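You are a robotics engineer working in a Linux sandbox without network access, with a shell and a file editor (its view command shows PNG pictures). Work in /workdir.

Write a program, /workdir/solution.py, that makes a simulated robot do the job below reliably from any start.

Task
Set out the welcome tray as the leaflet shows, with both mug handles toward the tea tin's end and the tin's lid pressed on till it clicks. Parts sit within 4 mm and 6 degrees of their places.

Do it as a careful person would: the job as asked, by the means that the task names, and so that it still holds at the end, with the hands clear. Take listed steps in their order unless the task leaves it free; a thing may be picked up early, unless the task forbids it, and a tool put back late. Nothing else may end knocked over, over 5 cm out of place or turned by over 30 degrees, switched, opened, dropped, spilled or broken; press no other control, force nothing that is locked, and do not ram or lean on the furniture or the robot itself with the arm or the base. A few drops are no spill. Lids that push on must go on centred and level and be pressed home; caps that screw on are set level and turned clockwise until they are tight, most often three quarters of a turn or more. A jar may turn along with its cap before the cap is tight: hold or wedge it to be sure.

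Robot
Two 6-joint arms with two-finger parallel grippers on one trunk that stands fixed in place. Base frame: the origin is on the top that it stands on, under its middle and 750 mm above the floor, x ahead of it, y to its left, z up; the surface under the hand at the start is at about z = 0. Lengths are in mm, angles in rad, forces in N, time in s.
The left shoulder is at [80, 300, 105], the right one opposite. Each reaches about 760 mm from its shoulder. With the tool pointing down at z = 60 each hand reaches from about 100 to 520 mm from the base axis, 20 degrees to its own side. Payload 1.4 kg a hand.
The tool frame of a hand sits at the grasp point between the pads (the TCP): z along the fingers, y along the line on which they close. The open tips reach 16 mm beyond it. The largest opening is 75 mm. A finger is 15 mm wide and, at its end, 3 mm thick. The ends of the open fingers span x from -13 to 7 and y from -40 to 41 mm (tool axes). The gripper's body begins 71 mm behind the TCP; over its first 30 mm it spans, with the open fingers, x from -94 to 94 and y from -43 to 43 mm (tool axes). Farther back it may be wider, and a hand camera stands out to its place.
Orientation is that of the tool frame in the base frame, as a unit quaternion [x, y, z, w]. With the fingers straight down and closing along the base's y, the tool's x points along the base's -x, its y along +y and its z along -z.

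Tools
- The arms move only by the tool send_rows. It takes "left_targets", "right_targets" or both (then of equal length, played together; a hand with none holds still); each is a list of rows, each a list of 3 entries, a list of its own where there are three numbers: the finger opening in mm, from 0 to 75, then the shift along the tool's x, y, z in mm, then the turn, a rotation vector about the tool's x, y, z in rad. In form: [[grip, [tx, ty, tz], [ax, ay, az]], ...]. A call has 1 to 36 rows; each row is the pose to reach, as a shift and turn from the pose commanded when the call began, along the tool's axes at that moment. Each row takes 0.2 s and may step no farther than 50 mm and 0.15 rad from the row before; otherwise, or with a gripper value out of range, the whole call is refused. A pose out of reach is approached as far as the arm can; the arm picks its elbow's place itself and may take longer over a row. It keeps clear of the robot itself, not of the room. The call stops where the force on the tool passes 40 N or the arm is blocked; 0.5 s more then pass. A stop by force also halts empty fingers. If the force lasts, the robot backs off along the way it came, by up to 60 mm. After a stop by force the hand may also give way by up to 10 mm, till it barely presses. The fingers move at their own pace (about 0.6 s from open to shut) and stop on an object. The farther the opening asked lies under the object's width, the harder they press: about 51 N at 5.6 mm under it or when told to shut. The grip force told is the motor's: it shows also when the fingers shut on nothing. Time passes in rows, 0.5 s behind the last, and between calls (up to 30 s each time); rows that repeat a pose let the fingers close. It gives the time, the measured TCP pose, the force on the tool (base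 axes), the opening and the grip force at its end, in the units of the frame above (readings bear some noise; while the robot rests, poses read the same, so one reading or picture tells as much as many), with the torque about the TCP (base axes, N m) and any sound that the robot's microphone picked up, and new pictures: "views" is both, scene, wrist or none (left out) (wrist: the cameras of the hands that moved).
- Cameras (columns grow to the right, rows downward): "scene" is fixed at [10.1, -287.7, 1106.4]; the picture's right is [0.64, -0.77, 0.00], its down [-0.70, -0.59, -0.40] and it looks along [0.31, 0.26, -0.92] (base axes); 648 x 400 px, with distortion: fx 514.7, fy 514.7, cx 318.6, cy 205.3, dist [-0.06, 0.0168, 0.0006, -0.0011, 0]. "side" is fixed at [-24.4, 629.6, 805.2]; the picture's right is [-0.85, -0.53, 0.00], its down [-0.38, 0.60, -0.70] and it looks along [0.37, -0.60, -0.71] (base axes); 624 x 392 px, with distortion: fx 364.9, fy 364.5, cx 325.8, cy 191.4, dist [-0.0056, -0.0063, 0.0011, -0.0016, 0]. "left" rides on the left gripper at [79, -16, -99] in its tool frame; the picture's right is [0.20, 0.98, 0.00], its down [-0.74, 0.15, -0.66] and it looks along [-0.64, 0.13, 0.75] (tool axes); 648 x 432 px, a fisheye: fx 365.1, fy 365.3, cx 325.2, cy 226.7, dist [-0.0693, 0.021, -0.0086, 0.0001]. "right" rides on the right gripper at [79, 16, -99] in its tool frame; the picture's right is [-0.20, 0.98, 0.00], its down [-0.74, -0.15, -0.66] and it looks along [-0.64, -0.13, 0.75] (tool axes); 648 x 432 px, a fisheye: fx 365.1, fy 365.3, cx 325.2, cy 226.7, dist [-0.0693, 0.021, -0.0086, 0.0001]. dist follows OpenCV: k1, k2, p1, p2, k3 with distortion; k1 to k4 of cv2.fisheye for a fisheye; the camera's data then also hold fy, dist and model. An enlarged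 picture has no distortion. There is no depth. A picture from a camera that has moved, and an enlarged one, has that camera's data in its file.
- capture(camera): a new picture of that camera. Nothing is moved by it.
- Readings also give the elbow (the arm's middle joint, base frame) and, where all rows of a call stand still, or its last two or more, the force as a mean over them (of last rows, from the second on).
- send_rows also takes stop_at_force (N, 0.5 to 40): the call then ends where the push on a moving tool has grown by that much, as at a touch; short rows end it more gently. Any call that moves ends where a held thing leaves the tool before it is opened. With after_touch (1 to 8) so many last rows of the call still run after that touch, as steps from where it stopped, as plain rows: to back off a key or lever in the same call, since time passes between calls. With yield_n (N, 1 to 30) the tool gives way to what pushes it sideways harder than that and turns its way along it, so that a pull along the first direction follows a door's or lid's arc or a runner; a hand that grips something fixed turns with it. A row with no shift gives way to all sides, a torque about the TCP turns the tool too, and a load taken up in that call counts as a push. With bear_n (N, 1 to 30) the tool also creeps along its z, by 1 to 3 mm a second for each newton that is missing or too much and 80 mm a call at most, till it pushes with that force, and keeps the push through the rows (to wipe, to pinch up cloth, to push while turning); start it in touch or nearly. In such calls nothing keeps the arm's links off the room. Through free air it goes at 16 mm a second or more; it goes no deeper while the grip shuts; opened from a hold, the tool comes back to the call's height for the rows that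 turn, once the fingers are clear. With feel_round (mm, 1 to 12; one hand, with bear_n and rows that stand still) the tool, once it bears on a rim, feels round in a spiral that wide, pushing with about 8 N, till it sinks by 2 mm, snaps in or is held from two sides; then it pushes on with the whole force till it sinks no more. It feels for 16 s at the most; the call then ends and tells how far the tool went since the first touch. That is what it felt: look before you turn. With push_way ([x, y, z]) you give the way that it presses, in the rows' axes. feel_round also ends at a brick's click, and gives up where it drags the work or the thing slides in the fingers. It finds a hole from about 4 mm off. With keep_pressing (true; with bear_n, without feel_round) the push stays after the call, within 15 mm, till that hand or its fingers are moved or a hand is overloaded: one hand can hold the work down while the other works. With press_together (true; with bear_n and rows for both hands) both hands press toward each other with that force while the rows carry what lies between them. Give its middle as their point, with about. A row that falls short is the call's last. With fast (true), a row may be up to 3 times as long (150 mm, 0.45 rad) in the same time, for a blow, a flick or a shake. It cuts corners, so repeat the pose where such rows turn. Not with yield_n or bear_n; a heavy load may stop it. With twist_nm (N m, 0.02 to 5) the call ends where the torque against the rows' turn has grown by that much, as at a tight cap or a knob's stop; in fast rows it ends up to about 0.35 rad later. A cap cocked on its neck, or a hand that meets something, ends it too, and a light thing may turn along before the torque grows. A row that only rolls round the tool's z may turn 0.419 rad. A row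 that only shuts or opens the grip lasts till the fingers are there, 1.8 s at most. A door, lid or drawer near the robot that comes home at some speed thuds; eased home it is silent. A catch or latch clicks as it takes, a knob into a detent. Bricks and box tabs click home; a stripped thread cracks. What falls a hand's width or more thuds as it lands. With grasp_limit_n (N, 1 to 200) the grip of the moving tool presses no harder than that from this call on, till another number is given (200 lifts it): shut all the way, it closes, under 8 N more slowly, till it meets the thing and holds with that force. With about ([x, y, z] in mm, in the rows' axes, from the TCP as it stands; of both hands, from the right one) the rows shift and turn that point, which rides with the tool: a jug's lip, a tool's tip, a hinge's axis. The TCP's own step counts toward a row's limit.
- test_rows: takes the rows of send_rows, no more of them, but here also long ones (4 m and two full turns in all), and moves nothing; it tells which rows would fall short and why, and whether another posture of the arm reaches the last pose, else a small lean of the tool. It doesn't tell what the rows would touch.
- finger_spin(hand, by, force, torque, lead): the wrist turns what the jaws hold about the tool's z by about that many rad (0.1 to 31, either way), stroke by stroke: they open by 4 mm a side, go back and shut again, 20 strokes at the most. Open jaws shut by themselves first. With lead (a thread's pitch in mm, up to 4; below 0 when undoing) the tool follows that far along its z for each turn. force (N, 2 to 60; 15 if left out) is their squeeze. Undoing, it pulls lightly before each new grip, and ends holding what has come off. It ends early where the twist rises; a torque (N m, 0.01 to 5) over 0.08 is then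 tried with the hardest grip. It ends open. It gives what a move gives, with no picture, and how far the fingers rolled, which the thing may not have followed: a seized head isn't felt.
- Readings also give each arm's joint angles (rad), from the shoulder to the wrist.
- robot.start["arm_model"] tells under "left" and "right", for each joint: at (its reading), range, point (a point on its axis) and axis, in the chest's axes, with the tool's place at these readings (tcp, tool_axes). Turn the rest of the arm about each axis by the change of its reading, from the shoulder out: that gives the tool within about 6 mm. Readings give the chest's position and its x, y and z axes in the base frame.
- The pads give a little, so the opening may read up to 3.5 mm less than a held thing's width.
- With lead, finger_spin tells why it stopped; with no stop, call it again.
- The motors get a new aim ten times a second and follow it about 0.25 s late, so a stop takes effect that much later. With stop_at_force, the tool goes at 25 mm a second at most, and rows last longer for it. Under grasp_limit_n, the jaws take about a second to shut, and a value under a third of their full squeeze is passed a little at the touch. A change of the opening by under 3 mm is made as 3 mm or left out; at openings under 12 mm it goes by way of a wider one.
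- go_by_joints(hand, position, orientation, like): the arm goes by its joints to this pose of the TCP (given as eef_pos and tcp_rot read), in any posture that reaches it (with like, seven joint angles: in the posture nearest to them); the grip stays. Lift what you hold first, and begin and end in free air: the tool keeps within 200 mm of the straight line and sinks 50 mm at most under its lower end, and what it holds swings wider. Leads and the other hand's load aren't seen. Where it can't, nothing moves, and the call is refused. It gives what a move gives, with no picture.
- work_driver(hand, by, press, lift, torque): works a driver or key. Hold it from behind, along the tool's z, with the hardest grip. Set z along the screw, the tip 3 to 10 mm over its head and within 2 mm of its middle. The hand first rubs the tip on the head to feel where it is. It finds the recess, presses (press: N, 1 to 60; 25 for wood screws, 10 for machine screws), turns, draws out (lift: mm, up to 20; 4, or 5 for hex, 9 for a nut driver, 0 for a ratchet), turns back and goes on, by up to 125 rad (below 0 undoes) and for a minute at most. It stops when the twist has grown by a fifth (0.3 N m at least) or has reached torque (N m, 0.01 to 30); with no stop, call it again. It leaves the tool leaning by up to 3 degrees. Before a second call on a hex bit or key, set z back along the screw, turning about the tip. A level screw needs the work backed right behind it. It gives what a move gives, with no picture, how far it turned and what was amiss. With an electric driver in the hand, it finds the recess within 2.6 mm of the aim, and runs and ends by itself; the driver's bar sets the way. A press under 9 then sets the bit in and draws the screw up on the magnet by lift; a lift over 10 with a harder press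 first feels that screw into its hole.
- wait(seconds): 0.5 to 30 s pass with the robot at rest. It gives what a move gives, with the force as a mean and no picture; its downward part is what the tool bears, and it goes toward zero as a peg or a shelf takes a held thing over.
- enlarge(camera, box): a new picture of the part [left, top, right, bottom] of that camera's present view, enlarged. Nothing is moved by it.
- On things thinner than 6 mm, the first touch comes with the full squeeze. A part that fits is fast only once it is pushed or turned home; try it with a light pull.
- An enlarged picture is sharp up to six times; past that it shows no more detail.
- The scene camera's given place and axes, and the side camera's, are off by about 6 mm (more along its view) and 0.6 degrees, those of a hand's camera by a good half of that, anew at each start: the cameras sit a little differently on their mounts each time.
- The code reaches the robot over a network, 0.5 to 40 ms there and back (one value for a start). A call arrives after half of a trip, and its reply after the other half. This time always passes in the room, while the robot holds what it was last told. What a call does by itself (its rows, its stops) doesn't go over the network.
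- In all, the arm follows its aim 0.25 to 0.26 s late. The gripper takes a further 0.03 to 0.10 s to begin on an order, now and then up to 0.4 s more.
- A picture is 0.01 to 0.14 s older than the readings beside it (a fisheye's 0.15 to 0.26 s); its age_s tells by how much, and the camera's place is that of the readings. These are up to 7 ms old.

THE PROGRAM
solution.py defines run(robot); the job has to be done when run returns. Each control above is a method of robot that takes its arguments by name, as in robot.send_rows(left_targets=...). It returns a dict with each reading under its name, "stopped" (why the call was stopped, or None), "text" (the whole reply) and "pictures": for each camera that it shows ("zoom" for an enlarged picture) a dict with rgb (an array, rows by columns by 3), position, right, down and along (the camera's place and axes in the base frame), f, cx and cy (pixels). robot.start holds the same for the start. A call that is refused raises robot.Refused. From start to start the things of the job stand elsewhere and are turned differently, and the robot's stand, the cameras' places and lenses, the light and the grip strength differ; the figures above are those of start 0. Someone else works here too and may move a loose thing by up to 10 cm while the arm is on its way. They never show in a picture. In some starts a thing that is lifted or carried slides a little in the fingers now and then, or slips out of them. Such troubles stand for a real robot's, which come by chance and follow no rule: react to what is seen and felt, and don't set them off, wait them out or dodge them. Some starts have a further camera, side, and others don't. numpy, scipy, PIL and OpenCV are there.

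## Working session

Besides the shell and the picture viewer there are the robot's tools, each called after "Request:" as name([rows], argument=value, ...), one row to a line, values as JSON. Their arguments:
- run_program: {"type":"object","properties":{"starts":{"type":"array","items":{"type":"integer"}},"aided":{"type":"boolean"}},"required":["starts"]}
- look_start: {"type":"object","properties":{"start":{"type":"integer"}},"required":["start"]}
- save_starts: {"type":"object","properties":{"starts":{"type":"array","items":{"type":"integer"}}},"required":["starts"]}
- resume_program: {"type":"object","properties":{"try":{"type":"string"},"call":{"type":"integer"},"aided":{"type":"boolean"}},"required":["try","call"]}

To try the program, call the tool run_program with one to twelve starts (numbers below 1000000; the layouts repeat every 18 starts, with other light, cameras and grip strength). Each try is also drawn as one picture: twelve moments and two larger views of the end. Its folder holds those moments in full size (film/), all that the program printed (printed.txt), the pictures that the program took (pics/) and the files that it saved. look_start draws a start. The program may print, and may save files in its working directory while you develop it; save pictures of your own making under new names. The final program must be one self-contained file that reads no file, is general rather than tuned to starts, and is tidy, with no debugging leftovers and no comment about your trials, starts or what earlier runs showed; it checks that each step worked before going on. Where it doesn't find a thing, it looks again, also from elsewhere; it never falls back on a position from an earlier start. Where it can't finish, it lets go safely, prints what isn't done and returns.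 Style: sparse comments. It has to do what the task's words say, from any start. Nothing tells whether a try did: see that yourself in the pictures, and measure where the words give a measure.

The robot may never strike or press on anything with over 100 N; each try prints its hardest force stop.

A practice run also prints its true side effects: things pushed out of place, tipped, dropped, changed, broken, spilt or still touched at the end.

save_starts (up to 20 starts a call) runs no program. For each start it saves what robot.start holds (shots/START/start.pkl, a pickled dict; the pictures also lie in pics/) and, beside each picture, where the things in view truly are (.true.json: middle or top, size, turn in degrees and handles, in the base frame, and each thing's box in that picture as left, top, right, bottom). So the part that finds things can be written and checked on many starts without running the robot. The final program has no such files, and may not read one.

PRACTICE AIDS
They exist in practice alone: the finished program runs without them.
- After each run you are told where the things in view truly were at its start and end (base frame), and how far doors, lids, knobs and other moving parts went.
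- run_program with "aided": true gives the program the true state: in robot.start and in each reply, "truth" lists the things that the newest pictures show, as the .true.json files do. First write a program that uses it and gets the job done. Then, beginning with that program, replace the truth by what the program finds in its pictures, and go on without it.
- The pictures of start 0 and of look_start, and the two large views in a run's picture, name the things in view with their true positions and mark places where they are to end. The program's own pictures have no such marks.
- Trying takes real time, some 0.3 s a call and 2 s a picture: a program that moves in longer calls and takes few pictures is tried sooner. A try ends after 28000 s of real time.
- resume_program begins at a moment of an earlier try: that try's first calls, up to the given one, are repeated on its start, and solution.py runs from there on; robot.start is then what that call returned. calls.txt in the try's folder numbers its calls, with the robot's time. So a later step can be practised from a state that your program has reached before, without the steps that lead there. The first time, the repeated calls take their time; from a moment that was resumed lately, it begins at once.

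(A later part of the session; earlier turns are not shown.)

Request:
run_program(starts=[124,125,126,127,128,129,130,131])

```text
start 124: the program ran to its end; ended at 738 s after 546 calls; force stops 0; side effects: none; picture: runs/026_start124/film.png
truly, at the start (base frame, mm): welcome tray middle [316.0, 22.0, 11.0], turned -90.0 degrees; infuser mug middle [260.0, 277.0, 51.0], turned -163.0 degrees; tea infuser middle [374.0, 284.0, 43.0], turned 92.0 degrees; infuser lid middle [347.0, -434.0, 21.0], turned -104.0 degrees; mineral water bottle middle [385.0, -255.0, 90.0], turned 32.0 degrees; infuser mug middle [258.0, 388.0, 51.0], turned 152.0 degrees; tea infuser middle [371.0, 384.0, 43.0], turned 92.0 degrees; infuser lid middle [453.0, 336.0, 24.0], turned 92.0 degrees; mineral water bottle middle [459.0, -424.0, 90.0], turned 67.0 degrees; tea tin middle [366.0, -346.0, 43.0], turned 126.0 degrees; tin lid middle [297.0, -217.0, 14.0], turned -88.0 degrees; mug board middle [350.0, 333.0, 4.0], turned -88.0 degrees; bottle board middle [355.0, -325.0, 4.0], turned -90.0 degrees; duster middle [619.0, -359.0, 19.0], its own corners [[696.0, -340.0, 2.0], [603.0, -383.0, 2.0], [544.0, -468.0, 2.0], [678.0, -307.0, 5.0]], 29% lying open; duster middle [637.0, 385.0, 19.0], its own corners [[595.0, 387.0, 2.0], [580.0, 319.0, 18.0], [577.0, 316.0, 20.0], [668.0, 484.0, 2.0]], 25% lying open; hand brush middle [490.0, -730.0, 69.0], turned 160.0 degrees
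truly, at the end (base frame, mm): welcome tray middle [316.0, 22.0, 11.0], turned -90.0 degrees; infuser mug middle [274.0, 7.0, 53.0], turned -89.0 degrees; tea infuser middle [274.0, 23.0, 75.0], turned 32.0 degrees; infuser lid middle [275.0, 141.0, 119.0], turned 4.0 degrees; mineral water bottle middle [368.0, 82.0, 92.0], turned 64.0 degrees; infuser mug middle [274.0, 128.0, 53.0], turned -89.0 degrees; tea infuser middle [275.0, 142.0, 75.0], turned 33.0 degrees; infuser lid middle [275.0, 23.0, 119.0], turned 32.0 degrees; mineral water bottle middle [368.0, -39.0, 92.0], turned 169.0 degrees; tea tin middle [276.0, -104.0, 45.0], turned -172.0 degrees; tin lid middle [276.0, -104.0, 78.0], turned -147.0 degrees; mug board middle [350.0, 333.0, 4.0], turned -88.0 degrees; bottle board middle [355.0, -324.0, 4.0], turned -90.0 degrees; duster middle [619.0, -359.0, 19.0], its own corners [[696.0, -340.0, 2.0], [603.0, -383.0, 2.0], [544.0, -468.0, 2.0], [678.0, -307.0, 5.0]], 29% lying open
The tray is set out.

start 125: the program ran to its end; ended at 754 s after 538 calls; force stops 0; side effects: none; picture: runs/026_start125/film.png
truly, at the start (base frame, mm): welcome tray middle [320.0, 55.0, 11.0], turned -90.0 degrees; infuser mug middle [263.0, 331.0, 51.0], turned -165.0 degrees; tea infuser middle [377.0, 335.0, 43.0], turned 90.0 degrees; infuser lid middle [270.0, -230.0, 24.0], turned -156.0 degrees; mineral water bottle middle [453.0, -229.0, 90.0], turned -90.0 degrees; infuser mug middle [264.0, 442.0, 51.0], turned 150.0 degrees; tea infuser middle [377.0, 435.0, 43.0], turned 90.0 degrees; infuser lid middle [458.0, 385.0, 24.0], turned 90.0 degrees; mineral water bottle middle [476.0, -451.0, 40.0], turned 133.0 degrees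; tea tin middle [380.0, -285.0, 43.0], turned -16.0 degrees; tin lid middle [261.0, -380.0, 14.0], turned 127.0 degrees; mug board middle [355.0, 385.0, 4.0], turned -90.0 degrees; bottle board middle [355.0, -274.0, 4.0], turned -90.0 degrees; hand brush middle [490.0, -680.0, 69.0], turned 160.0 degrees; duster middle [637.0, 435.0, 19.0], its own corners [[595.0, 437.0, 2.0], [580.0, 369.0, 18.0], [577.0, 366.0, 20.0], [668.0, 534.0, 2.0]], 25% lying open; duster middle [619.0, -309.0, 19.0], its own corners [[696.0, -290.0, 2.0], [603.0, -333.0, 2.0], [544.0, -418.0, 2.0], [678.0, -257.0, 5.0]], 29% lying open
truly, at the end (base frame, mm): welcome tray middle [320.0, 55.0, 11.0], turned -90.0 degrees; infuser mug middle [278.0, 40.0, 53.0], turned -90.0 degrees; tea infuser middle [279.0, 56.0, 75.0], turned 46.0 degrees; infuser lid middle [279.0, 54.0, 119.0], turned -108.0 degrees; mineral water bottle middle [373.0, 114.0, 92.0], turned -44.0 degrees; infuser mug middle [277.0, 161.0, 53.0], turned -89.0 degrees; tea infuser middle [277.0, 175.0, 75.0], turned 31.0 degrees; infuser lid middle [278.0, 176.0, 119.0], turned 47.0 degrees; mineral water bottle middle [373.0, -5.0, 92.0], turned -142.0 degrees; tea tin middle [278.0, -70.0, 45.0], turned 30.0 degrees; tin lid middle [278.0, -70.0, 78.0], turned -129.0 degrees; bottle board middle [355.0, -274.0, 4.0], turned -90.0 degrees; mug board middle [355.0, 385.0, 4.0], turned -90.0 degrees; hand brush middle [490.0, -680.0, 69.0], turned 160.0 degrees; duster middle [619.0, -309.0, 19.0], its own corners [[696.0, -290.0, 2.0], [603.0, -333.0, 2.0], [544.0, -418.0, 2.0], [678.0, -257.0, 5.0]], 29% lying open
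no grip reaches the infuser and its place
no grip reaches the infuser and its place
no grip reaches the infuser and its place
no grip reaches the infuser and its place
no grip reaches the infuser and its place
no grip reaches the infuser and its place
no grip reaches the infuser and its place
the infuser does not get to its place
Not in place: infuser

start 126: the program ran to its end; ended at 808 s after 589 calls; force stops 0; side effects: none; picture: runs/026_start126/film.png
truly, at the start (base frame, mm): welcome tray middle [314.0, 18.0, 11.0], turned -87.0 degrees; infuser mug middle [262.0, 281.0, 51.0], turned -167.0 degrees; tea infuser middle [376.0, 282.0, 43.0], turned 88.0 degrees; infuser lid middle [304.0, -412.0, 24.0], turned 7.0 degrees; mineral water bottle middle [478.0, -281.0, 90.0], turned -142.0 degrees; infuser mug middle [267.0, 392.0, 51.0], turned 148.0 degrees; tea infuser middle [380.0, 381.0, 43.0], turned 88.0 degrees; infuser lid middle [459.0, 329.0, 24.0], turned 88.0 degrees; mineral water bottle middle [392.0, -502.0, 40.0], turned 170.0 degrees; tea tin middle [385.0, -235.0, 43.0], turned 44.0 degrees; tin lid middle [333.0, -332.0, 16.0], turned -16.0 degrees; mug board middle [356.0, 332.0, 4.0], turned -92.0 degrees; bottle board middle [355.0, -324.0, 4.0], turned -90.0 degrees; duster middle [637.0, 385.0, 19.0], its own corners [[595.0, 387.0, 2.0], [580.0, 319.0, 18.0], [577.0, 316.0, 20.0], [668.0, 484.0, 2.0]], 25% lying open; hand brush middle [490.0, -730.0, 69.0], turned 160.0 degrees; tray leaflet middle [619.0, -6.0, 133.0], turned -92.0 degrees
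truly, at the end (base frame, mm): welcome tray middle [314.0, 18.0, 11.0], turned -87.0 degrees; infuser mug middle [274.0, 1.0, 53.0], turned -86.0 degrees; tea infuser middle [273.0, 16.0, 75.0], turned 90.0 degrees; infuser lid middle [266.0, 136.0, 119.0], turned 101.0 degrees; mineral water bottle middle [364.0, 81.0, 92.0], turned -91.0 degrees; infuser mug middle [267.0, 122.0, 53.0], turned -86.0 degrees; tea infuser middle [266.0, 137.0, 75.0], turned 34.0 degrees; infuser lid middle [272.0, 15.0, 119.0], turned 32.0 degrees; mineral water bottle middle [369.0, -38.0, 92.0], turned -101.0 degrees; tea tin middle [279.0, -110.0, 45.0], turned 78.0 degrees; tin lid middle [279.0, -110.0, 78.0], turned 33.0 degrees; mug board middle [356.0, 332.0, 4.0], turned -92.0 degrees; bottle board middle [355.0, -324.0, 4.0], turned -90.0 degrees; duster middle [619.0, -359.0, 19.0], its own corners [[696.0, -340.0, 2.0], [603.0, -383.0, 2.0], [544.0, -468.0, 2.0], [678.0, -307.0, 5.0]], 29% lying open
stopped in row 13 (right hand): the held thing left the tool; the commanded pose is now the measured one
stopped in row 7 (left hand): the held thing left the tool; the commanded pose is now the measured one
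The tray is set out.

start 127: the program ran to its end; ended at 795 s after 574 calls; force stops 0; side effects: none; picture: runs/026_start127/film.png
truly, at the start (base frame, mm): welcome tray middle [337.0, 8.0, 11.0], turned -89.0 degrees; infuser mug middle [261.0, 284.0, 51.0], turned -167.0 degrees; tea infuser middle [375.0, 284.0, 43.0], turned 88.0 degrees; infuser lid middle [258.0, -431.0, 22.0], turned -62.0 degrees; mineral water bottle middle [472.0, -119.0, 26.0], turned -2.0 degrees; infuser mug middle [266.0, 395.0, 51.0], turned 148.0 degrees; tea infuser middle [379.0, 384.0, 43.0], turned 88.0 degrees; infuser lid middle [458.0, 331.0, 24.0], turned 88.0 degrees; mineral water bottle middle [453.0, -370.0, 90.0], turned -70.0 degrees; tea tin middle [361.0, -410.0, 43.0], turned 117.0 degrees; tin lid middle [269.0, -277.0, 16.0], turned 73.0 degrees; mug board middle [355.0, 335.0, 4.0], turned -92.0 degrees; bottle board middle [355.0, -325.0, 4.0], turned -90.0 degrees; duster middle [637.0, 385.0, 19.0], its own corners [[595.0, 387.0, 2.0], [580.0, 319.0, 18.0], [577.0, 316.0, 20.0], [668.0, 484.0, 2.0]], 25% lying open; hand brush middle [490.0, -730.0, 69.0], turned 160.0 degrees; tray leaflet middle [631.0, 11.0, 133.0], turned -91.0 degrees
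truly, at the end (base frame, mm): welcome tray middle [337.0, 8.0, 11.0], turned -89.0 degrees; infuser mug middle [296.0, -7.0, 53.0], turned -88.0 degrees; tea infuser middle [296.0, 6.0, 75.0], turned 29.0 degrees; infuser lid middle [293.0, 127.0, 119.0], turned 56.0 degrees; mineral water bottle middle [390.0, -51.0, 92.0], turned -89.0 degrees; infuser mug middle [293.0, 113.0, 53.0], turned -89.0 degrees; tea infuser middle [294.0, 126.0, 75.0], turned 44.0 degrees; infuser lid middle [296.0, 7.0, 119.0], turned 45.0 degrees; mineral water bottle middle [388.0, 70.0, 92.0], turned -8.0 degrees; tea tin middle [299.0, -119.0, 45.0], turned 164.0 degrees; tin lid middle [299.0, -119.0, 78.0], turned 104.0 degrees; mug board middle [355.0, 335.0, 4.0], turned -92.0 degrees; bottle board middle [355.0, -325.0, 4.0], turned -90.0 degrees; duster middle [619.0, -359.0, 19.0], its own corners [[696.0, -340.0, 2.0], [603.0, -383.0, 2.0], [544.0, -468.0, 2.0], [678.0, -307.0, 5.0]], 29% lying open
The tray is set out.

start 128: the program ran to its end; ended at 818 s after 588 calls; force stops 0; side effects: none; picture: runs/026_start128/film.png
truly, at the start (base frame, mm): welcome tray middle [294.0, 36.0, 11.0], turned 107.0 degrees; infuser mug middle [214.0, 333.0, 51.0], turned -162.0 degrees; tea infuser middle [327.0, 344.0, 43.0], turned 93.0 degrees; infuser lid middle [255.0, -377.0, 24.0], turned -87.0 degrees; mineral water bottle middle [410.0, -266.0, 90.0], turned -105.0 degrees; infuser mug middle [208.0, 444.0, 51.0], turned 153.0 degrees; tea infuser middle [321.0, 444.0, 43.0], turned 93.0 degrees; infuser lid middle [405.0, 399.0, 24.0], turned 93.0 degrees; mineral water bottle middle [400.0, -364.0, 90.0], turned 102.0 degrees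; tea tin middle [312.0, -258.0, 43.0], turned -84.0 degrees; tin lid middle [225.0, -292.0, 16.0], turned 96.0 degrees; bottle board middle [317.0, -302.0, 4.0], turned -84.0 degrees; mug board middle [302.0, 393.0, 4.0], turned -87.0 degrees; duster middle [587.0, 435.0, 19.0], its own corners [[545.0, 437.0, 2.0], [530.0, 369.0, 18.0], [527.0, 366.0, 20.0], [618.0, 534.0, 2.0]], 25% lying open; duster middle [569.0, -309.0, 19.0], its own corners [[646.0, -290.0, 2.0], [553.0, -333.0, 2.0], [494.0, -418.0, 2.0], [628.0, -257.0, 5.0]], 29% lying open; tray leaflet middle [567.0, 53.0, 133.0], turned -86.0 degrees
truly, at the end (base frame, mm): welcome tray middle [294.0, 36.0, 11.0], turned 107.0 degrees; infuser mug middle [364.0, -52.0, 53.0], turned 107.0 degrees; tea infuser middle [367.0, -66.0, 75.0], turned 34.0 degrees; infuser lid middle [366.0, -66.0, 119.0], turned -25.0 degrees; mineral water bottle middle [228.0, 79.0, 92.0], turned -43.0 degrees; infuser mug middle [331.0, 62.0, 53.0], turned 106.0 degrees; tea infuser middle [335.0, 48.0, 75.0], turned 31.0 degrees; infuser lid middle [335.0, 48.0, 119.0], turned 36.0 degrees; mineral water bottle middle [262.0, -36.0, 92.0], turned 164.0 degrees; tea tin middle [298.0, 168.0, 45.0], turned -37.0 degrees; tin lid middle [298.0, 168.0, 78.0], turned 172.0 degrees; mug board middle [302.0, 393.0, 4.0], turned -87.0 degrees; bottle board middle [317.0, -302.0, 4.0], turned -84.0 degrees; duster middle [569.0, -309.0, 19.0], its own corners [[646.0, -290.0, 2.0], [553.0, -333.0, 2.0], [494.0, -418.0, 2.0], [628.0, -257.0, 5.0]], 29% lying open; hand brush middle [440.0, -680.0, 69.0], turned 160.0 degrees; duster middle [587.0, 435.0, 19.0], its own corners [[545.0, 437.0, 2.0], [530.0, 369.0, 18.0], [527.0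, 366.0, 20.0], [618.0, 534.0, 2.0]], 25% lying open
stopped in row 7 (left hand): the held thing left the tool; the commanded pose is now the measured one
The tray is set out.

start 129: the program ran to its end; ended at 708 s after 529 calls; force stops 0; side effects: none; picture: runs/026_start129/film.png
truly, at the start (base frame, mm): welcome tray middle [291.0, -53.0, 11.0], turned -89.0 degrees; infuser mug middle [213.0, 231.0, 51.0], turned -165.0 degrees; tea infuser middle [327.0, 235.0, 43.0], turned 90.0 degrees; infuser lid middle [228.0, -419.0, 24.0], turned 117.0 degrees; mineral water bottle middle [456.0, -202.0, 27.0], turned -180.0 degrees; infuser mug middle [214.0, 342.0, 51.0], turned 150.0 degrees; tea infuser middle [327.0, 335.0, 43.0], turned 90.0 degrees; infuser lid middle [408.0, 285.0, 24.0], turned 90.0 degrees; mineral water bottle middle [373.0, -480.0, 90.0], turned 147.0 degrees; tea tin middle [257.0, -301.0, 43.0], turned 132.0 degrees; tin lid middle [352.0, -381.0, 16.0], turned 12.0 degrees; mug board middle [305.0, 285.0, 4.0], turned -90.0 degrees; bottle board middle [274.0, -378.0, 4.0], turned -98.0 degrees; duster middle [587.0, 335.0, 19.0], its own corners [[545.0, 337.0, 2.0], [530.0, 269.0, 18.0], [527.0, 266.0, 20.0], [618.0, 434.0, 2.0]], 25% lying open; duster middle [569.0, -409.0, 19.0], its own corners [[646.0, -390.0, 2.0], [553.0, -433.0, 2.0], [494.0, -518.0, 2.0], [628.0, -357.0, 5.0]], 29% lying open; tray leaflet middle [565.0, -61.0, 133.0], turned -87.0 degrees
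truly, at the end (base frame, mm): welcome tray middle [291.0, -53.0, 11.0], turned -89.0 degrees; infuser mug middle [250.0, -69.0, 53.0], turned -88.0 degrees; tea infuser middle [249.0, -55.0, 75.0], turned 46.0 degrees; infuser lid middle [250.0, -56.0, 119.0], turned -151.0 degrees; mineral water bottle middle [344.0, -112.0, 92.0], turned 64.0 degrees; infuser mug middle [248.0, 52.0, 53.0], turned -88.0 degrees; tea infuser middle [245.0, 67.0, 75.0], turned 17.0 degrees; infuser lid middle [246.0, 67.0, 119.0], turned 33.0 degrees; mineral water bottle middle [343.0, 8.0, 92.0], turned -136.0 degrees; tea tin middle [253.0, -180.0, 45.0], turned 178.0 degrees; tin lid middle [253.0, -180.0, 78.0], turned 59.0 degrees; mug board middle [305.0, 285.0, 4.0], turned -90.0 degrees; bottle board middle [274.0, -378.0, 4.0], turned -98.0 degrees; duster middle [569.0, -409.0, 19.0], its own corners [[646.0, -390.0, 2.0], [553.0, -433.0, 2.0], [494.0, -518.0, 2.0], [628.0, -357.0, 5.0]], 29% lying open; duster middle [587.0, 335.0, 19.0], its own corners [[545.0, 337.0, 2.0], [530.0, 269.0, 18.0], [527.0, 266.0, 20.0], [618.0, 434.0, 2.0]], 25% lying open; tray leaflet middle [566.0, -61.0, 133.0], turned -87.0 degrees
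The tray is set out.

start 130: the program ran to its end; ended at 801 s after 582 calls; force stops 0; side effects: none; picture: runs/026_start130/film.png
truly, at the start (base frame, mm): welcome tray middle [340.0, 119.0, 11.0], turned -94.0 degrees; infuser mug middle [259.0, 396.0, 51.0], turned -163.0 degrees; tea infuser middle [373.0, 402.0, 43.0], turned 92.0 degrees; infuser lid middle [349.0, -216.0, 24.0], turned 178.0 degrees; mineral water bottle middle [453.0, -135.0, 90.0], turned -11.0 degrees; infuser mug middle [258.0, 507.0, 51.0], turned 152.0 degrees; tea infuser middle [371.0, 502.0, 43.0], turned 92.0 degrees; infuser lid middle [453.0, 455.0, 24.0], turned 92.0 degrees; mineral water bottle middle [310.0, -131.0, 90.0], turned -102.0 degrees; tea tin middle [265.0, -338.0, 41.0], turned -71.0 degrees; tin lid middle [356.0, -327.0, 15.0], turned 64.0 degrees; bottle board middle [355.0, -225.0, 4.0], turned -90.0 degrees; mug board middle [350.0, 452.0, 4.0], turned -88.0 degrees; duster middle [619.0, -259.0, 19.0], its own corners [[696.0, -240.0, 2.0], [603.0, -283.0, 2.0], [544.0, -368.0, 2.0], [678.0, -207.0, 5.0]], 29% lying open; hand brush middle [490.0, -630.0, 69.0], turned 160.0 degrees; duster middle [637.0, 485.0, 19.0], its own corners [[595.0, 487.0, 2.0], [580.0, 419.0, 18.0], [577.0, 416.0, 20.0], [668.0, 584.0, 2.0]], 25% lying open
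truly, at the end (base frame, mm): welcome tray middle [340.0, 119.0, 11.0], turned -94.0 degrees; infuser mug middle [297.0, 109.0, 53.0], turned -94.0 degrees; tea infuser middle [299.0, 122.0, 75.0], turned 43.0 degrees; infuser lid middle [300.0, 123.0, 119.0], turned -140.0 degrees; mineral water bottle middle [398.0, 175.0, 92.0], turned 14.0 degrees; infuser mug middle [307.0, 227.0, 53.0], turned -94.0 degrees; tea infuser middle [308.0, 242.0, 75.0], turned 42.0 degrees; infuser lid middle [308.0, 243.0, 119.0], turned 57.0 degrees; mineral water bottle middle [389.0, 55.0, 92.0], turned -76.0 degrees; tea tin middle [289.0, -2.0, 45.0], turned -1.0 degrees; tin lid middle [289.0, -2.0, 78.0], turned 166.0 degrees; mug board middle [350.0, 452.0, 4.0], turned -88.0 degrees; bottle board middle [355.0, -225.0, 4.0], turned -90.0 degrees; hand brush middle [490.0, -630.0, 69.0], turned 160.0 degrees; duster middle [619.0, -259.0, 19.0], its own corners [[696.0, -240.0, 2.0], [603.0, -283.0, 2.0], [544.0, -368.0, 2.0], [678.0, -207.0, 5.0]], 29% lying open
stopped in row 4 (left hand): the held thing left the tool; the commanded pose is now the measured one
The tray is set out.

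start 131: the program ran to its end; ended at 807 s after 590 calls; force stops 0; side effects: none; picture: runs/026_start131/film.png
truly, at the start (base frame, mm): welcome tray middle [320.0, 5.0, 11.0], turned -90.0 degrees; infuser mug middle [263.0, 281.0, 51.0], turned -165.0 degrees; tea infuser middle [377.0, 285.0, 43.0], turned 90.0 degrees; infuser lid middle [281.0, -411.0, 24.0], turned 155.0 degrees; mineral water bottle middle [406.0, -259.0, 90.0], turned 103.0 degrees; infuser mug middle [264.0, 392.0, 51.0], turned 150.0 degrees; tea infuser middle [377.0, 385.0, 43.0], turned 90.0 degrees; infuser lid middle [458.0, 335.0, 24.0], turned 90.0 degrees; mineral water bottle middle [463.0, -501.0, 40.0], turned 46.0 degrees; tea tin middle [307.0, -237.0, 43.0], turned -176.0 degrees; tin lid middle [275.0, -333.0, 16.0], turned -1.0 degrees; mug board middle [355.0, 335.0, 4.0], turned -90.0 degrees; bottle board middle [355.0, -324.0, 4.0], turned -90.0 degrees; duster middle [637.0, 385.0, 19.0], its own corners [[595.0, 387.0, 2.0], [580.0, 319.0, 18.0], [577.0, 316.0, 20.0], [668.0, 484.0, 2.0]], 25% lying open; duster middle [619.0, -359.0, 19.0], its own corners [[696.0, -340.0, 2.0], [603.0, -383.0, 2.0], [544.0, -468.0, 2.0], [678.0, -307.0, 5.0]], 29% lying open; tray leaflet middle [615.0, 5.0, 133.0], turned -90.0 degrees
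truly, at the end (base frame, mm): welcome tray middle [320.0, 5.0, 11.0], turned -90.0 degrees; infuser mug middle [278.0, -9.0, 53.0], turned -89.0 degrees; tea infuser middle [279.0, 5.0, 75.0], turned 46.0 degrees; infuser lid middle [278.0, 125.0, 119.0], turned -115.0 degrees; mineral water bottle middle [371.0, 65.0, 92.0], turned 70.0 degrees; infuser mug middle [278.0, 111.0, 53.0], turned -90.0 degrees; tea infuser middle [278.0, 126.0, 75.0], turned 45.0 degrees; infuser lid middle [279.0, 6.0, 119.0], turned 46.0 degrees; mineral water bottle middle [371.0, -56.0, 92.0], turned -163.0 degrees; tea tin middle [278.0, -120.0, 45.0], turned -145.0 degrees; tin lid middle [278.0, -120.0, 78.0], turned 43.0 degrees; bottle board middle [355.0, -324.0, 4.0], turned -90.0 degrees; mug board middle [355.0, 335.0, 4.0], turned -90.0 degrees; duster middle [619.0, -359.0, 19.0], its own corners [[696.0, -340.0, 2.0], [603.0, -383.0, 2.0], [544.0, -468.0, 2.0], [678.0, -307.0, 5.0]], 29% lying open
stopped in row 7 (right hand): the held thing left the tool; the commanded pose is now the measured one
The tray is set out.
```

```bash
cd /workdir && ls runs/026_start125; tail -30 runs/026_start125/calls.txt | cut -c1-220; sed -n 1812,1983p solution.py
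```

```text
calls.txt
film
film.png
pics
printed.txt
solution.py
509 709.0 s capture
510 709.0 s capture
511 711.4 s send_rows
512 712.3 s send_rows
513 713.4 s wait
514 713.4 s capture
515 713.5 s capture
516 715.2 s send_rows
517 716.7 s send_rows
518 717.7 s send_rows
519 718.8 s send_rows
520 720.0 s send_rows
521 721.0 s wait
522 721.0 s capture
523 721.1 s capture
524 722.6 s send_rows
525 724.1 s send_rows
526 726.3 s send_rows
527 727.3 s wait
528 727.4 s capture
529 727.4 s capture
530 732.3 s send_rows
531 734.1 s wait
532 734.1 s capture
533 736.9 s send_rows
534 741.6 s send_rows
535 742.7 s wait
536 742.7 s capture
537 750.0 s send_rows
538 754.0 s send_rows
# ---------------------------------------------------------------- the job

# Where to look first: ahead of the trunk, before each arm, and beyond.
AHEAD, SIDES, BEYOND = (180, -260, 470, 260), [(200, 170, 490, 520), (200, -520, 490, -170)], (450, -260, 700, 260)


class Job(Handler):
    def __init__(self, robot):
        super().__init__(robot)
        self.tray, self.leaflet = self.new('tray'), self.new('leaflet')
        self.boards = [self.new('board'), self.new('board')]
        counts = {'bottle': 2, 'tin': 1, 'tin lid': 1, 'infuser lid': 2, 'mug': 2, 'infuser': 2}
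        self.parts = {kind: [self.new(kind) for _ in range(n)] for kind, n in counts.items()}
        self.done = {}

    def rise(self, arm):
        """Straight up, leaning back as far as the height takes."""
        start, path = links(arm.side, arm.target)[6], []
        azimuth = turn(Z, arm.target[0])
        for up in np.linspace(0, max(240 - start[2, 3], 1), 9)[1:]:
            tips = azimuth @ turn(Y, -np.linspace(up / 250, 1, 30)) @ inverse(azimuth)
            q = joints(arm.side, shift(*start[:3, 3] + [0, 0, up]) @ tips @ frame(start[:3, :3], [0, 0, 0]))
            if (leeway(q) > 0.05).any():
                path.append(q[(leeway(q) > 0.05).argmax()])
        stops = [arm.target] + path
        self.drive(arm, np.vstack([between(a, b, arm.side, 25, 0.1) for a, b in zip(stops, stops[1:])]))

    def scan(self, arm, base, area, count):
        """Pictures of the tray or a board from several sides; these big things calibrate the arm."""
        views = []
        for _ in range(count):
            corner = base.shape.size[:2] / 2 + 25
            targets = apply(base.pose(), patch(*-corner, *corner)) if base.known else patch(*area)
            self.go_and_see(arm, targets, (270, 430), (45, 85), [v.pose()[:3, 3] for v in views])
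            views += self.look(arm)
            self.track(arm.jaws, views[-1:])
            if not base.known:
                self.seek([base], views[-1:], area)
            for thing in sorted([self.tray, *self.boards], key=lambda t: t is not base):
                if thing.known:
                    self.track(thing, views[-1:])
        return views

    def survey(self):
        for move in (self.rise, self.park):
            for arm in self.arms:
                self.attempt(move, arm)
        views = self.overlook((150, -320, 720, 320))
        self.seek([self.tray], views, AHEAD)
        for arm, board, area in zip(self.arms, self.boards, SIDES):
            views += self.scan(arm, self.tray, AHEAD, 3)
            views += self.overlook(np.add(area, (-60, -70, 60, 70)))
            self.seek([board], views[-4:], area)
            views += self.scan(arm, board, area, 3)
            self.attempt(self.park, arm)
        for sweep in range(3):
            for base in (self.tray, *self.boards, self.leaflet):
                if not base.known:
                    self.seek([base], views, BEYOND if base is self.leaflet else TABLE)
            for kind, parts in self.parts.items():
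                missing = [t for t in parts if not t.known]
                if missing:
                    self.seek(missing, views, TABLE, None if sweep or kind == 'bottle' else [UPRIGHT])
            if all(t.known for t in self.things) or sweep == 2:
                break
            for arm, board, area in zip(self.arms, self.boards, SIDES):
                views += self.scan(arm, board, area, 2) + self.scan(arm, self.tray, AHEAD, 1)
                self.attempt(self.park, arm)
        if not self.tray.known:
            raise Trouble('the tray is not to be found')
        self.floor = LOW_FLOOR

    def steps(self):
        """The leaflet's steps: which kind of part goes to which places."""
        def rings(kind):
            places = [Place(self.tray, shift(x, y, TOPS['tray']), 11) for x, y in RINGS[kind]]
            source = np.mean([t.middle() for t in self.parts[kind]], 0)
            return kind, sorted(places, key=lambda p: -norm(p.pose()[:3, 3] - source))

        def onto(kind, host, height, depth, play=0.0):
            """Where a part has play in its host, it makes up for some of the host's own miss."""
            misses = {t: (inverse(t.pose()) @ p.pose())[:2, 3] for t, p in self.done.items() if t.kind == host}
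            seats = {t: shift(*np.clip(miss / 2, -play, play), height) for t, miss in misses.items()}
            return kind, [Place(t, seat, depth, play) for t, seat in seats.items()]

        yield rings('bottle')
        yield rings('tin')
        yield onto('tin lid', 'tin', 60.5, 9.5)
        yield rings('mug')
        yield onto('infuser', 'mug', 30, 55, 0.8)
        yield onto('infuser lid', 'infuser', 62.7, 7, 0.6)

    def choose(self, kind, place):
        """Of the loose parts of a kind, the nearest upright one."""
        loose = [t for t in self.parts[kind] if t not in self.done]
        return min(loose, key=lambda t: norm(t.middle() - place.pose()[:3, 3]) + 200 * lean(t.pose()) - 999 * t.known)

    def sits(self, thing, place):
        return self.clicks > 0 if thing.kind == 'tin lid' else place.has(thing)

    def carry(self, thing, place):
        if not thing.known:
            self.locate(thing, [place.pose()])
        if self.sits(thing, place):
            return
        arm, hold, stop = self.approach(thing, place)
        if not self.sits(thing, place):
            self.pick(arm, thing, hold, place)
            arrived = self.deliver(arm, stop) is place and (place.has(thing) or not thing.known)
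            if arrived and thing.kind == 'tin lid' and not self.clicks:
                self.press(thing, place)

    def fill(self, thing, place):
        for _ in range(7):
            self.attempt(self.carry, thing, place)
            if any(arm.held for arm in self.arms):
                break
            if self.sits(thing, place):
                spin = turn(Z, heading(inverse(place.pose()) @ thing.pose()))
                middle = (thing if place.has(thing) else place).pose()[:2, 3]
                thing.put(frame((place.pose() @ spin)[:3, :3], [*middle, place.pose()[2, 3]]),
                          np.array([0.7, 0.7, 0.5, 0.003, 0.003, 0.02]), place.host)
                self.done[thing] = place
                if thing.kind == 'tin lid':
                    place.host.shape, thing.known = SHAPES['closed tin'], False
                return
        self.done.pop(thing, None)
        raise Trouble(f'the {thing.kind} does not get to its place')

    def review(self):
        """Looks over the finished tray from both sides; returns the parts that are not as they should be."""
        views = []
        for arm in self.arms:
            self.attempt(self.park, self.other(arm))
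            self.go_and_see(arm, np.array([t.middle() for t in self.done]), (250, 400), (35, 70))
            views += self.look(arm)
            self.standing(self.tray, views[-1:])
        amiss = []
        for thing, place in self.done.items():
            if thing.kind != 'tin lid':
                seen = self.follow(thing, views, thing.pose(), [doubt(0.7, 0.7), doubt(4, 4)], FAINT)
                thing.known = seen is not False
                if not place.has(thing, 1.7):
                    amiss.append(thing)
        return amiss

    def work(self):
        self.survey()
        for kind, places in self.steps():
            for place in places:
                self.fill(self.choose(kind, place), place)
        for _ in range(3):
            amiss = self.review()
            if not amiss:
                return
            for thing in amiss:
                self.fill(thing, self.done[thing])

    def finish(self):
        """Frees and parks the hands and tells what is not done."""
        for arm in self.arms:
            if arm.held is not None:
                self.attempt(self.lay_down, arm)
            self.attempt(self.park, arm)
        undone = [t.kind for parts in self.parts.values() for t in parts if t not in self.done]
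        print('Not in place: ' + ', '.join(undone) if undone else 'The tray is set out.')


def run(robot):
    job = Job(robot)
    job.attempt(job.work)
    job.finish()
```

View /workdir/runs/026_start125/film.png

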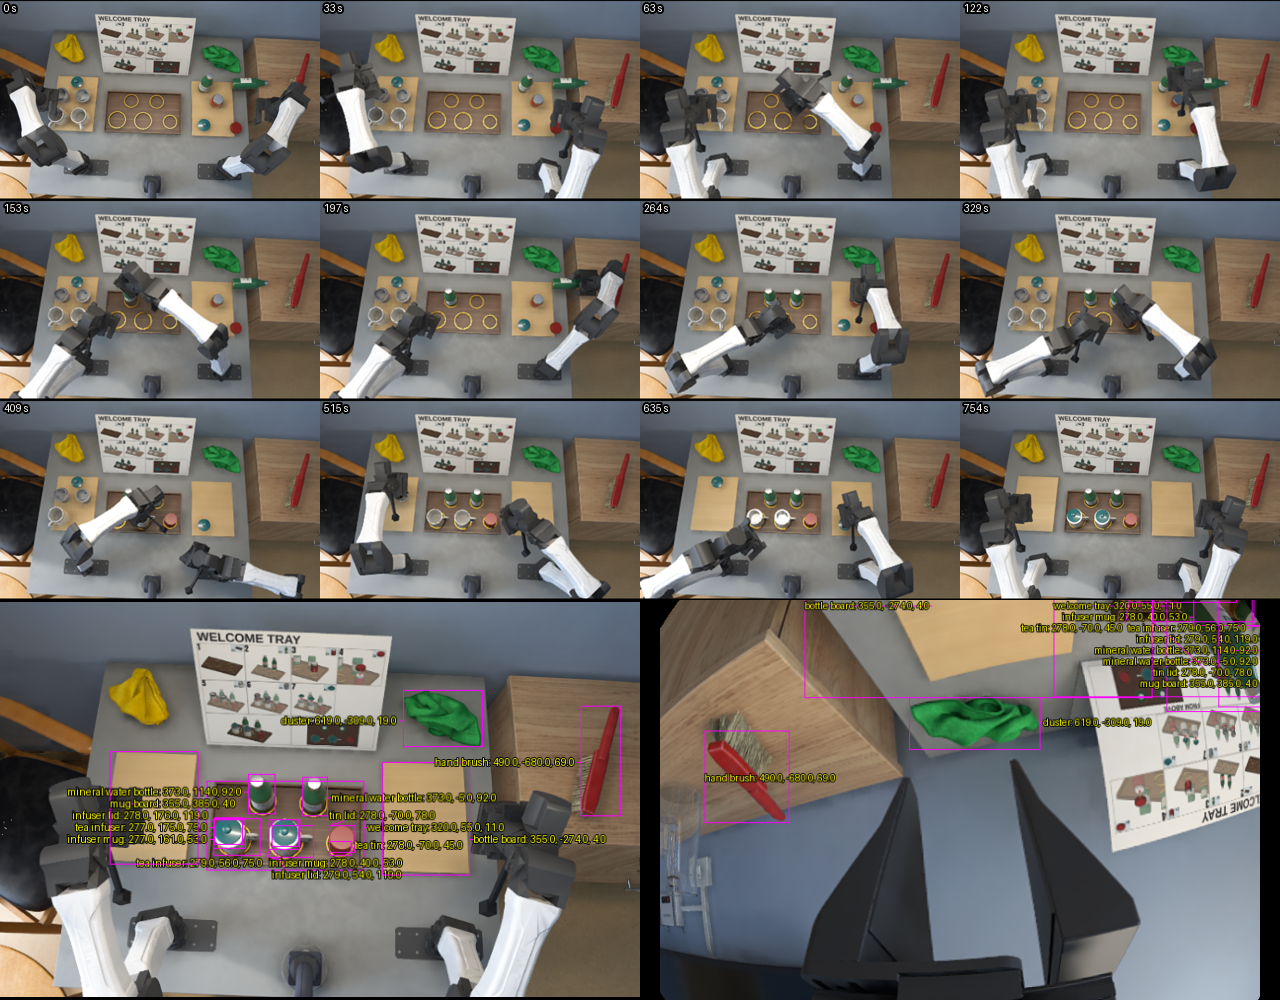

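```bash
cd /workdir && sed -n '/def review/,/return amiss/p' src/h_job.py; sed -n '/^class Place/,/^def /p' solution.py; sed -n '/def follow(/,/def recheck\|def locate/p' solution.py | head -70; tail -32 runs/025_start117/notes.txt | cut -c1-200
```

```text
    def review(self):
        """Looks over the finished tray from both sides; returns the parts that are not as they should be."""
        views = []
        for arm in self.arms:
            self.attempt(self.park, self.other(arm))
            self.go_and_see(arm, np.array([t.middle() for t in self.done]), (250, 400), (35, 70))
            views += self.look(arm)
            self.standing(self.tray, views[-1:])
        amiss = []
        for thing, place in self.done.items():
            if thing.kind != 'tin lid':
                seen = self.follow(thing, views, thing.pose(), [doubt(0.7, 0.7), doubt(4, 4)], FAINT)
                thing.known = seen is not False
                check('review', thing, None, place)
                if not place.has(thing, 1.7):
                    amiss.append(thing)
        return amiss
class Place:
    """Where a part is to stand: a pose in the frame of its host, how deep it goes in and how much play it has."""

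    def __init__(self, host, seat, depth, play=0.0):
        self.host, self.seat, self.depth, self.play = host, seat, depth, play

    def pose(self):
        return self.seat if self.host is None else self.host.pose() @ self.seat

    def miss(self, thing):
        """How far a thing is off sideways, upward, in lean and about its axis."""
        T = inverse(self.pose()) @ thing.pose()
        spin = 0 if thing.shape.symmetric else abs(heading(T))
        return norm(apply(T, thing.shape.middle * [0, 0, 1])[:2]), T[2, 3], lean(T), spin

    def has(self, thing, slack=1.0):
        return thing.known and (np.abs(self.miss(thing)) < slack * np.array([3.5, 4.5, 5 * DEG, 3 * DEG])).all()


def apart(shape, A, B):
    def follow(self, thing, views, about, doubts, least=0.36):
        """Tracks a thing that may have moved, allowing for ever more until it fits.

        True if it was seen, False if it is not there, None if it is out of sight.
        """
        before, best = self.kalman.P.copy(), None
        for level, sigmas in enumerate(doubts):
            thing.shake(about, sigmas)
            fit = Fit(thing, views, self.known())
            if best is None or fit.quality > best[0].quality + 0.04 * level:
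                best = fit, self.kalman.P
            self.kalman.P = before.copy()
            if fit.quality > 0.6 or fit.support < 12:
                break
        fit, loosened = best
        if fit.quality > least:
            self.kalman.P = loosened
            fit.commit()
            return True
        return False if fit.support > 40 and fit.quality < least - 0.5 / np.sqrt(fit.support) else None

    def standing(self, thing, views):
        if thing.parent is not None:
            return self.follow(thing, views, thing.pose(), [NUDGE * 0.2, NUDGE * 1.5])
        nudge = NUDGE * [1, 1, 1, 1, 1, 50 / thing.shape.reach]
        doubts = [nudge * 0.3, nudge * 5] + [doubt(3, 7)] * thing.shape.round
        return self.follow(thing, views, shift(*thing.pose()[:3, 3]), doubts, 0.36 if thing.shape.round else 0.43)

    def in_hand(self, arm, views, least=0.36):
        """Follows the held thing; where it has slipped far, tries all ways in which it can lie between the pads."""
        thing, tool = arm.held, arm.pose()
        if not arm.holds():
            raise Trouble(f'the {thing.kind} is not in the {arm.name} hand')
        if thing.known and self.follow(thing, views, tool, [SLIDE * 0.7, SLIDE * 4, SLIDE * 12], least):
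            return True
        before, known, shape = thing.pose(), thing.known, thing.shape
        x, z, angle = grid(*[np.arange(-96, 97, 6)] * 2, np.arange(-12, 13) * 10 * DEG).T
        middle = apply(inverse(tool), thing.middle()) * [1, 0, 1]
        poses = tool @ shift(x, 0, z) @ turn(Y, angle) @ shift(*-middle) @ inverse(tool) @ before
        poses = poses[shape.distance(apply(inverse(poses) @ tool, TIP / 2)) < 3]
        poses = poses[np.argsort(-rate(shape, poses, views) * rate(shape, poses, views, 3))[:500]]
        found = self.find([thing], views, (), [before, *distinct(shape, poses, 8, 10)], 0.33)
        thing.put(thing.pose() if found else before, doubt(1, 1), arm)
        thing.known = found or known
        return found

    def inspect(self, spot, views):
        """Checks that the loose parts round a spot are where they were."""
        views = views + self.overlook(around(spot, 190))
        for thing in self.loose():
            if thing.known and norm((thing.middle() - spot)[:2]) < 260:
                seen = self.standing(thing, views)
                thing.known = seen is not False
                if seen:
                    self.fresh.add(thing)

    def locate(self, thing, hints=()):
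526 settle 2 1.1 0.2
529 follow infuser lid 0.53 179 2
529 follow tray 0.67 626 2
529 follow mug 0.58 285 2
529 follow infuser 0.53 266 2
529 hover infuser lid true [286.0, 181.0, 130.0] 0 err [-2.1  1.8  0.3] 0.6 | miss [-0.9  0.5 10.9] 0.1 0.0 | host [-2.4  2.   0.8] 0.6 | lead [ 1.3 -8.3  4.6 -6.1 -3.  -1.3]
532 settle 2 0.7 0.3
535 settle 2 0.7 0.1
540 follow infuser lid 0.55 165 2
540 down infuser lid true [288.0, 181.0, 119.0] 0 err [-2.4  1.   0.5] 0.7 | miss [ 0.7 -0.2  0. ] 0.3 0.0 | host [-2.4  2.   0.8] 0.6 | lead [ -0.4 -11.9   7.4  -8.6   0.7   1.4]
546 follow infuser lid 0.57 211 2
546 released infuser lid true [288.0, 180.0, 119.0] 0 err [-3.1  1.3  0.7] 0.6 | miss [-0.  -0.8  0.2] 0.5 0.0 | host [-2.4  2.   0.8] 0.6 | lead [ -0.4 -11.9   7.4  -8.6   0.7   1.4]
550 follow tray 0.71 497 1
554 follow tray 0.7 548 1
554 follow bottle 0.56 209 2
554 review bottle true [387.0, 125.0, 92.0] 0 err [-3.3  3.   0. ] 0.5 | miss [ 0.7 -1.5  0.1] 0.2 0.0 | host [-2.1  2.7  2.4] 0.2
554 follow bottle 0.64 70 2
554 review bottle true [393.0, 5.0, 92.0] 0 err [-1.3  3.5 -0. ] 1.0 | miss [-0.8 -0.6  0.2] 0.5 0.0 | host [-2.1  2.6  2.4] 0.2
554 follow tin 0.68 145 2
554 review tin true [304.0, -66.0, 45.0] 0 err [-1.7  2.6  4. ] 0.9 | miss [-0.4 -1.2  0.6] 0.3 0.0 | host [-2.1  2.7  2.4] 0.2
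554 follow mug 0.62 325 2
554 review mug true [296.0, 46.0, 53.0] 0 err [-1.6  1.9  0.9] 0.3 | miss [-0.1  0.   0.5] 0.4 0.1 | host [-2.1  2.6  2.4] 0.2
554 follow mug 0.64 271 2
554 review mug true [288.0, 166.0, 53.0] 0 err [-3.3  1.3  1. ] 1.3 | miss [-1.3 -0.1  0.4] 0.2 1.0 | host [-2.1  2.7  2.4] 0.2
554 follow infuser 0.54 154 2
554 review infuser true [296.0, 62.0, 75.0] 0 err [-1.8  1.9  0.3] 0.6 | miss [ 1.2  1.  -0.4] 1.0 0.0 | host [-1.4  2.1  0.8] 0.3
554 follow infuser 0.58 141 2
554 review infuser true [287.0, 180.0, 75.0] 0 err [-2.9  1.8  0.2] 0.3 | miss [ 0.3 -0.4 -0.6] 0.6 0.0 | host [-3.3  1.5  0.9] 1.2
554 follow infuser lid 0.66 173 2
554 review infuser lid true [295.0, 64.0, 119.0] 0 err [-1.5  1.5  0.7] 0.1 | miss [-0.5  1.8  0.5] 0.4 0.0 | host [-1.8  2.   0.4] 0.4
554 follow infuser lid 0.64 190 2
554 review infuser lid true [288.0, 180.0, 119.0] 0 err [-2.8  1.4  0.5] 0.4 | miss [ 0.8 -0.5  0.5] 0.2 0.0 | host [-2.7  1.9  0.3] 0.3
```

```bash
cd /workdir && ls runs/026_start125/pics | tail -20; cat nn.sh; cat src/z_debug.py | head -120
```

```text
552_left.json
552_left.png
553_right.json
553_right.png
557_left.json
557_left.png
558_right.json
558_right.png
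565_left.json
565_left.png
566_right.json
566_right.png
571_left.json
571_left.png
572_right.json
572_right.png
575_left.json
575_left.png
579_right.json
579_right.png
#!/bin/sh
# nn.sh RUN FROM TO
awk -v a=$2 -v b=$3 '$1>=a && $1<=b' /workdir/runs/$1/notes.txt | grep -v " settle [012] " | sed 's/| lead.*//' | cut -c1-160
import pickle as _pk, time as _tm, traceback as _tb
np.set_printoptions(precision=1, suppress=True, linewidth=200)
_run = run
LOG = []
NOTES = []
_NAME = {'tray': 'welcome tray', 'leaflet': 'tray leaflet', 'bottle': 'mineral water bottle', 'tin': 'tea tin', 'tin lid': 'tin lid',
         'mug': 'infuser mug', 'infuser': 'tea infuser', 'infuser lid': 'infuser lid', 'board': 'board'}
TRUTH = []


def note(*a):
    NOTES.append(f'{len(LOG)} ' + ' '.join(map(str, a)))


def _err(t):
    c = apply(t.pose(), np.array([15, 0, 42.5])) if t.kind == 'mug' else t.middle()
    L = [x for x in TRUTH if x['name'].endswith(_NAME[t.kind]) and 'centre' in x]
    if not L:
        return 'at', c
    x = min(L, key=lambda x: norm(c - x['centre']))
    return 'true', x['centre'], x['tilt'], 'err', c - x['centre'], round((heading(t.pose()) / DEG - x['yaw'] + 180) % 360 - 180 if t.kind in ('mug', 'tray') else lean(t.pose()) / DEG - x['tilt'], 1)


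def check(what, t, arm=None, place=None):
    out = [what, t.kind, *_err(t)] if t.known else [what, t.kind, 'MISSING']
    if place is not None:
        T = inverse(place.pose()) @ t.pose()
        out += ['| miss', t.pose()[:3, 3] - place.pose()[:3, 3], round(lean(T) / DEG, 1), round(place.miss(t)[3] / DEG, 1)]
        if place.host is not None:
            out += ['| host', *_err(place.host)[-2:]]
    if arm is not None:
        out += ['| lead', arm.lead * 1000]
    note(*out)


STATES = {}
_view_init, _look, _overlook = View.__init__, Cell.look, Cell.overlook


def _vi(s, picture, camera, postures):
    _view_init(s, picture, camera, postures)
    s.index = len(LOG) - 1


def _vset(s, d):
    _view_init(s, list(LOG[d['index']][2]['pictures'].values())[0], None, None)
    s.__dict__.update(d)


def shape_named(k):
    return OPEN_JAWS if k == 'jaws' else SHAPES[k]


def grip_named(k, i):
    return GRIPS[k][i]


def _snap(f):
    def g(s, *a):
        views = f(s, *a)
        s.all_views = getattr(s, 'all_views', []) + views if s.floor > 100 else []
        r, s.robot = s.robot, None
        if RECORD:
            _pk.dump((len(LOG), _pk.dumps((s, views))), RECORD)
        s.robot = r
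        return views
    return g


RECORD = False
View.__init__, View.__setstate__, Cell.look, Cell.overlook = _vi, _vset, _snap(_look), _snap(_overlook)
View.__getstate__ = lambda s: {k: v for k, v in s.__dict__.items() if k in ('camera', 'postures', 'frozen', 'index')}
Shape.__reduce__ = lambda s: (shape_named, (next((k for k, v in SHAPES.items() if v is s), 'jaws'),))
Grip.__reduce__ = lambda s: (grip_named, next((k, v.index(s)) for k, v in GRIPS.items() if s in v))


def _register():
    import sys, types
    if __name__ != 'core':
        m = types.ModuleType('core')
        m.__dict__.update(globals())
        sys.modules['core'] = m
        for v in list(globals().values()):
            if getattr(v, '__module__', None) == __name__ and isinstance(v, (type, types.FunctionType)):
                v.__module__ = 'core'


def load(run):
    f, log, states = open(f'/workdir/runs/{run}/log.pkl', 'rb'), [], {}
    start = _pk.load(f)
    if isinstance(start, tuple):
        return start
    while True:
        try:
            x = _pk.load(f)
        except Exception:
            return start, log, states
        log.append(x) if len(x) == 3 else states.update([x])


def state(run, call):
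    start, LOG[:], states = load(run)
    del LOG[call:]
    for _, _, out in LOG:
        _truth(out)
    return _pk.loads(states[call])


def _truth(out):
    for t in out.get('truth') or []:
        if 'centre' in t:
            TRUTH[:] = [x for x in TRUTH if not (x['name'] == t['name'] and 'centre' in x and norm(np.subtract(x['centre'], t['centre'])) < 30)] + [t]


INJECT = 0
_DROPS, _drive, _travel = [], Cell.drive, Cell.travel


def _dropping_travel(s, arm, goal):
    s.travelling = True
```

```bash
cd /workdir && python3 -c "
import cv2,numpy as np
a=[cv2.imread('runs/026_start125/pics/'+n) for n in ('575_left.png','579_right.png')]
cv2.imwrite('v/rev125.png',np.hstack(a))"; sed -n "/'infuser'/p" src/b_shapes.py | head; grep -h "review infuser true\|review infuser MISS" runs/02[25]*/notes.txt | sed 's/.*| miss//; s/| host.*//' | tr '\n' ';'
```

```text
    'infuser': turned(
 [ 0.6 -0.9  0.1] 0.4 0.0 ; [ 0.5 -0.2 -0.8] 0.3 0.0 ; [-0.  2. -0.] 0.4 0.0 ; [ 1.1 -0.3 -0.2] 0.1 0.0 ; [-1.2  1.3 -0.1] 0.2 0.0 ; [-0.5 -0.7 -0.1] 0.4 0.0 ; [-0.3  1.  -0.4] 0.6 0.0 ; [ 0.5 -2.  -0.3] 0.2 0.0 ; [ 0.  -1.2 -0. ] 0.2 0.0 ; [-1.7  0.8 -1.5] 1.2 0.0 ; [ 0.9 -2.   0.1] 0.2 0.0 ; [ 0.  -0.8 -0.5] 0.2 0.0 ; [ 0.8 -0.3 -0. ] 0.4 0.0 ; [ 0.4 -1.3 -0.2] 0.4 0.0 ; [ 1.2  1.  -0.4] 1.0 0.0 ; [ 0.3 -0.4 -0.6] 0.6 0.0 ; [-0.   0.9 -0.6] 0.6 0.0 ; [ 0.6 -0.2 -0.7] 0.4 0.0 ; [ 0.2 -0.5 -0.4] 0.4 0.0 ; [ 0.3 -0.3 -0.2] 0.4 0.0 ; [ 4.6 -0.2 -1.2] 2.6 0.0 ; [ 0.7 -0.6 -0.1] 0.3 0.0 ; [ 3.7 -3.1  0.2] 3.1 0.0 ; [-1.4  0.1 -0.1] 0.4 0.0 ; [1.  0.5 0. ] 0.2 0.0 ; [-0.2 -0.1 -0.5] 0.3 0.0 ; [ 1.9 -1.5 -0.1] 0.7 0.0 ; [ 2.4 -0.9 -0.9] 1.7 0.0 ;
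```

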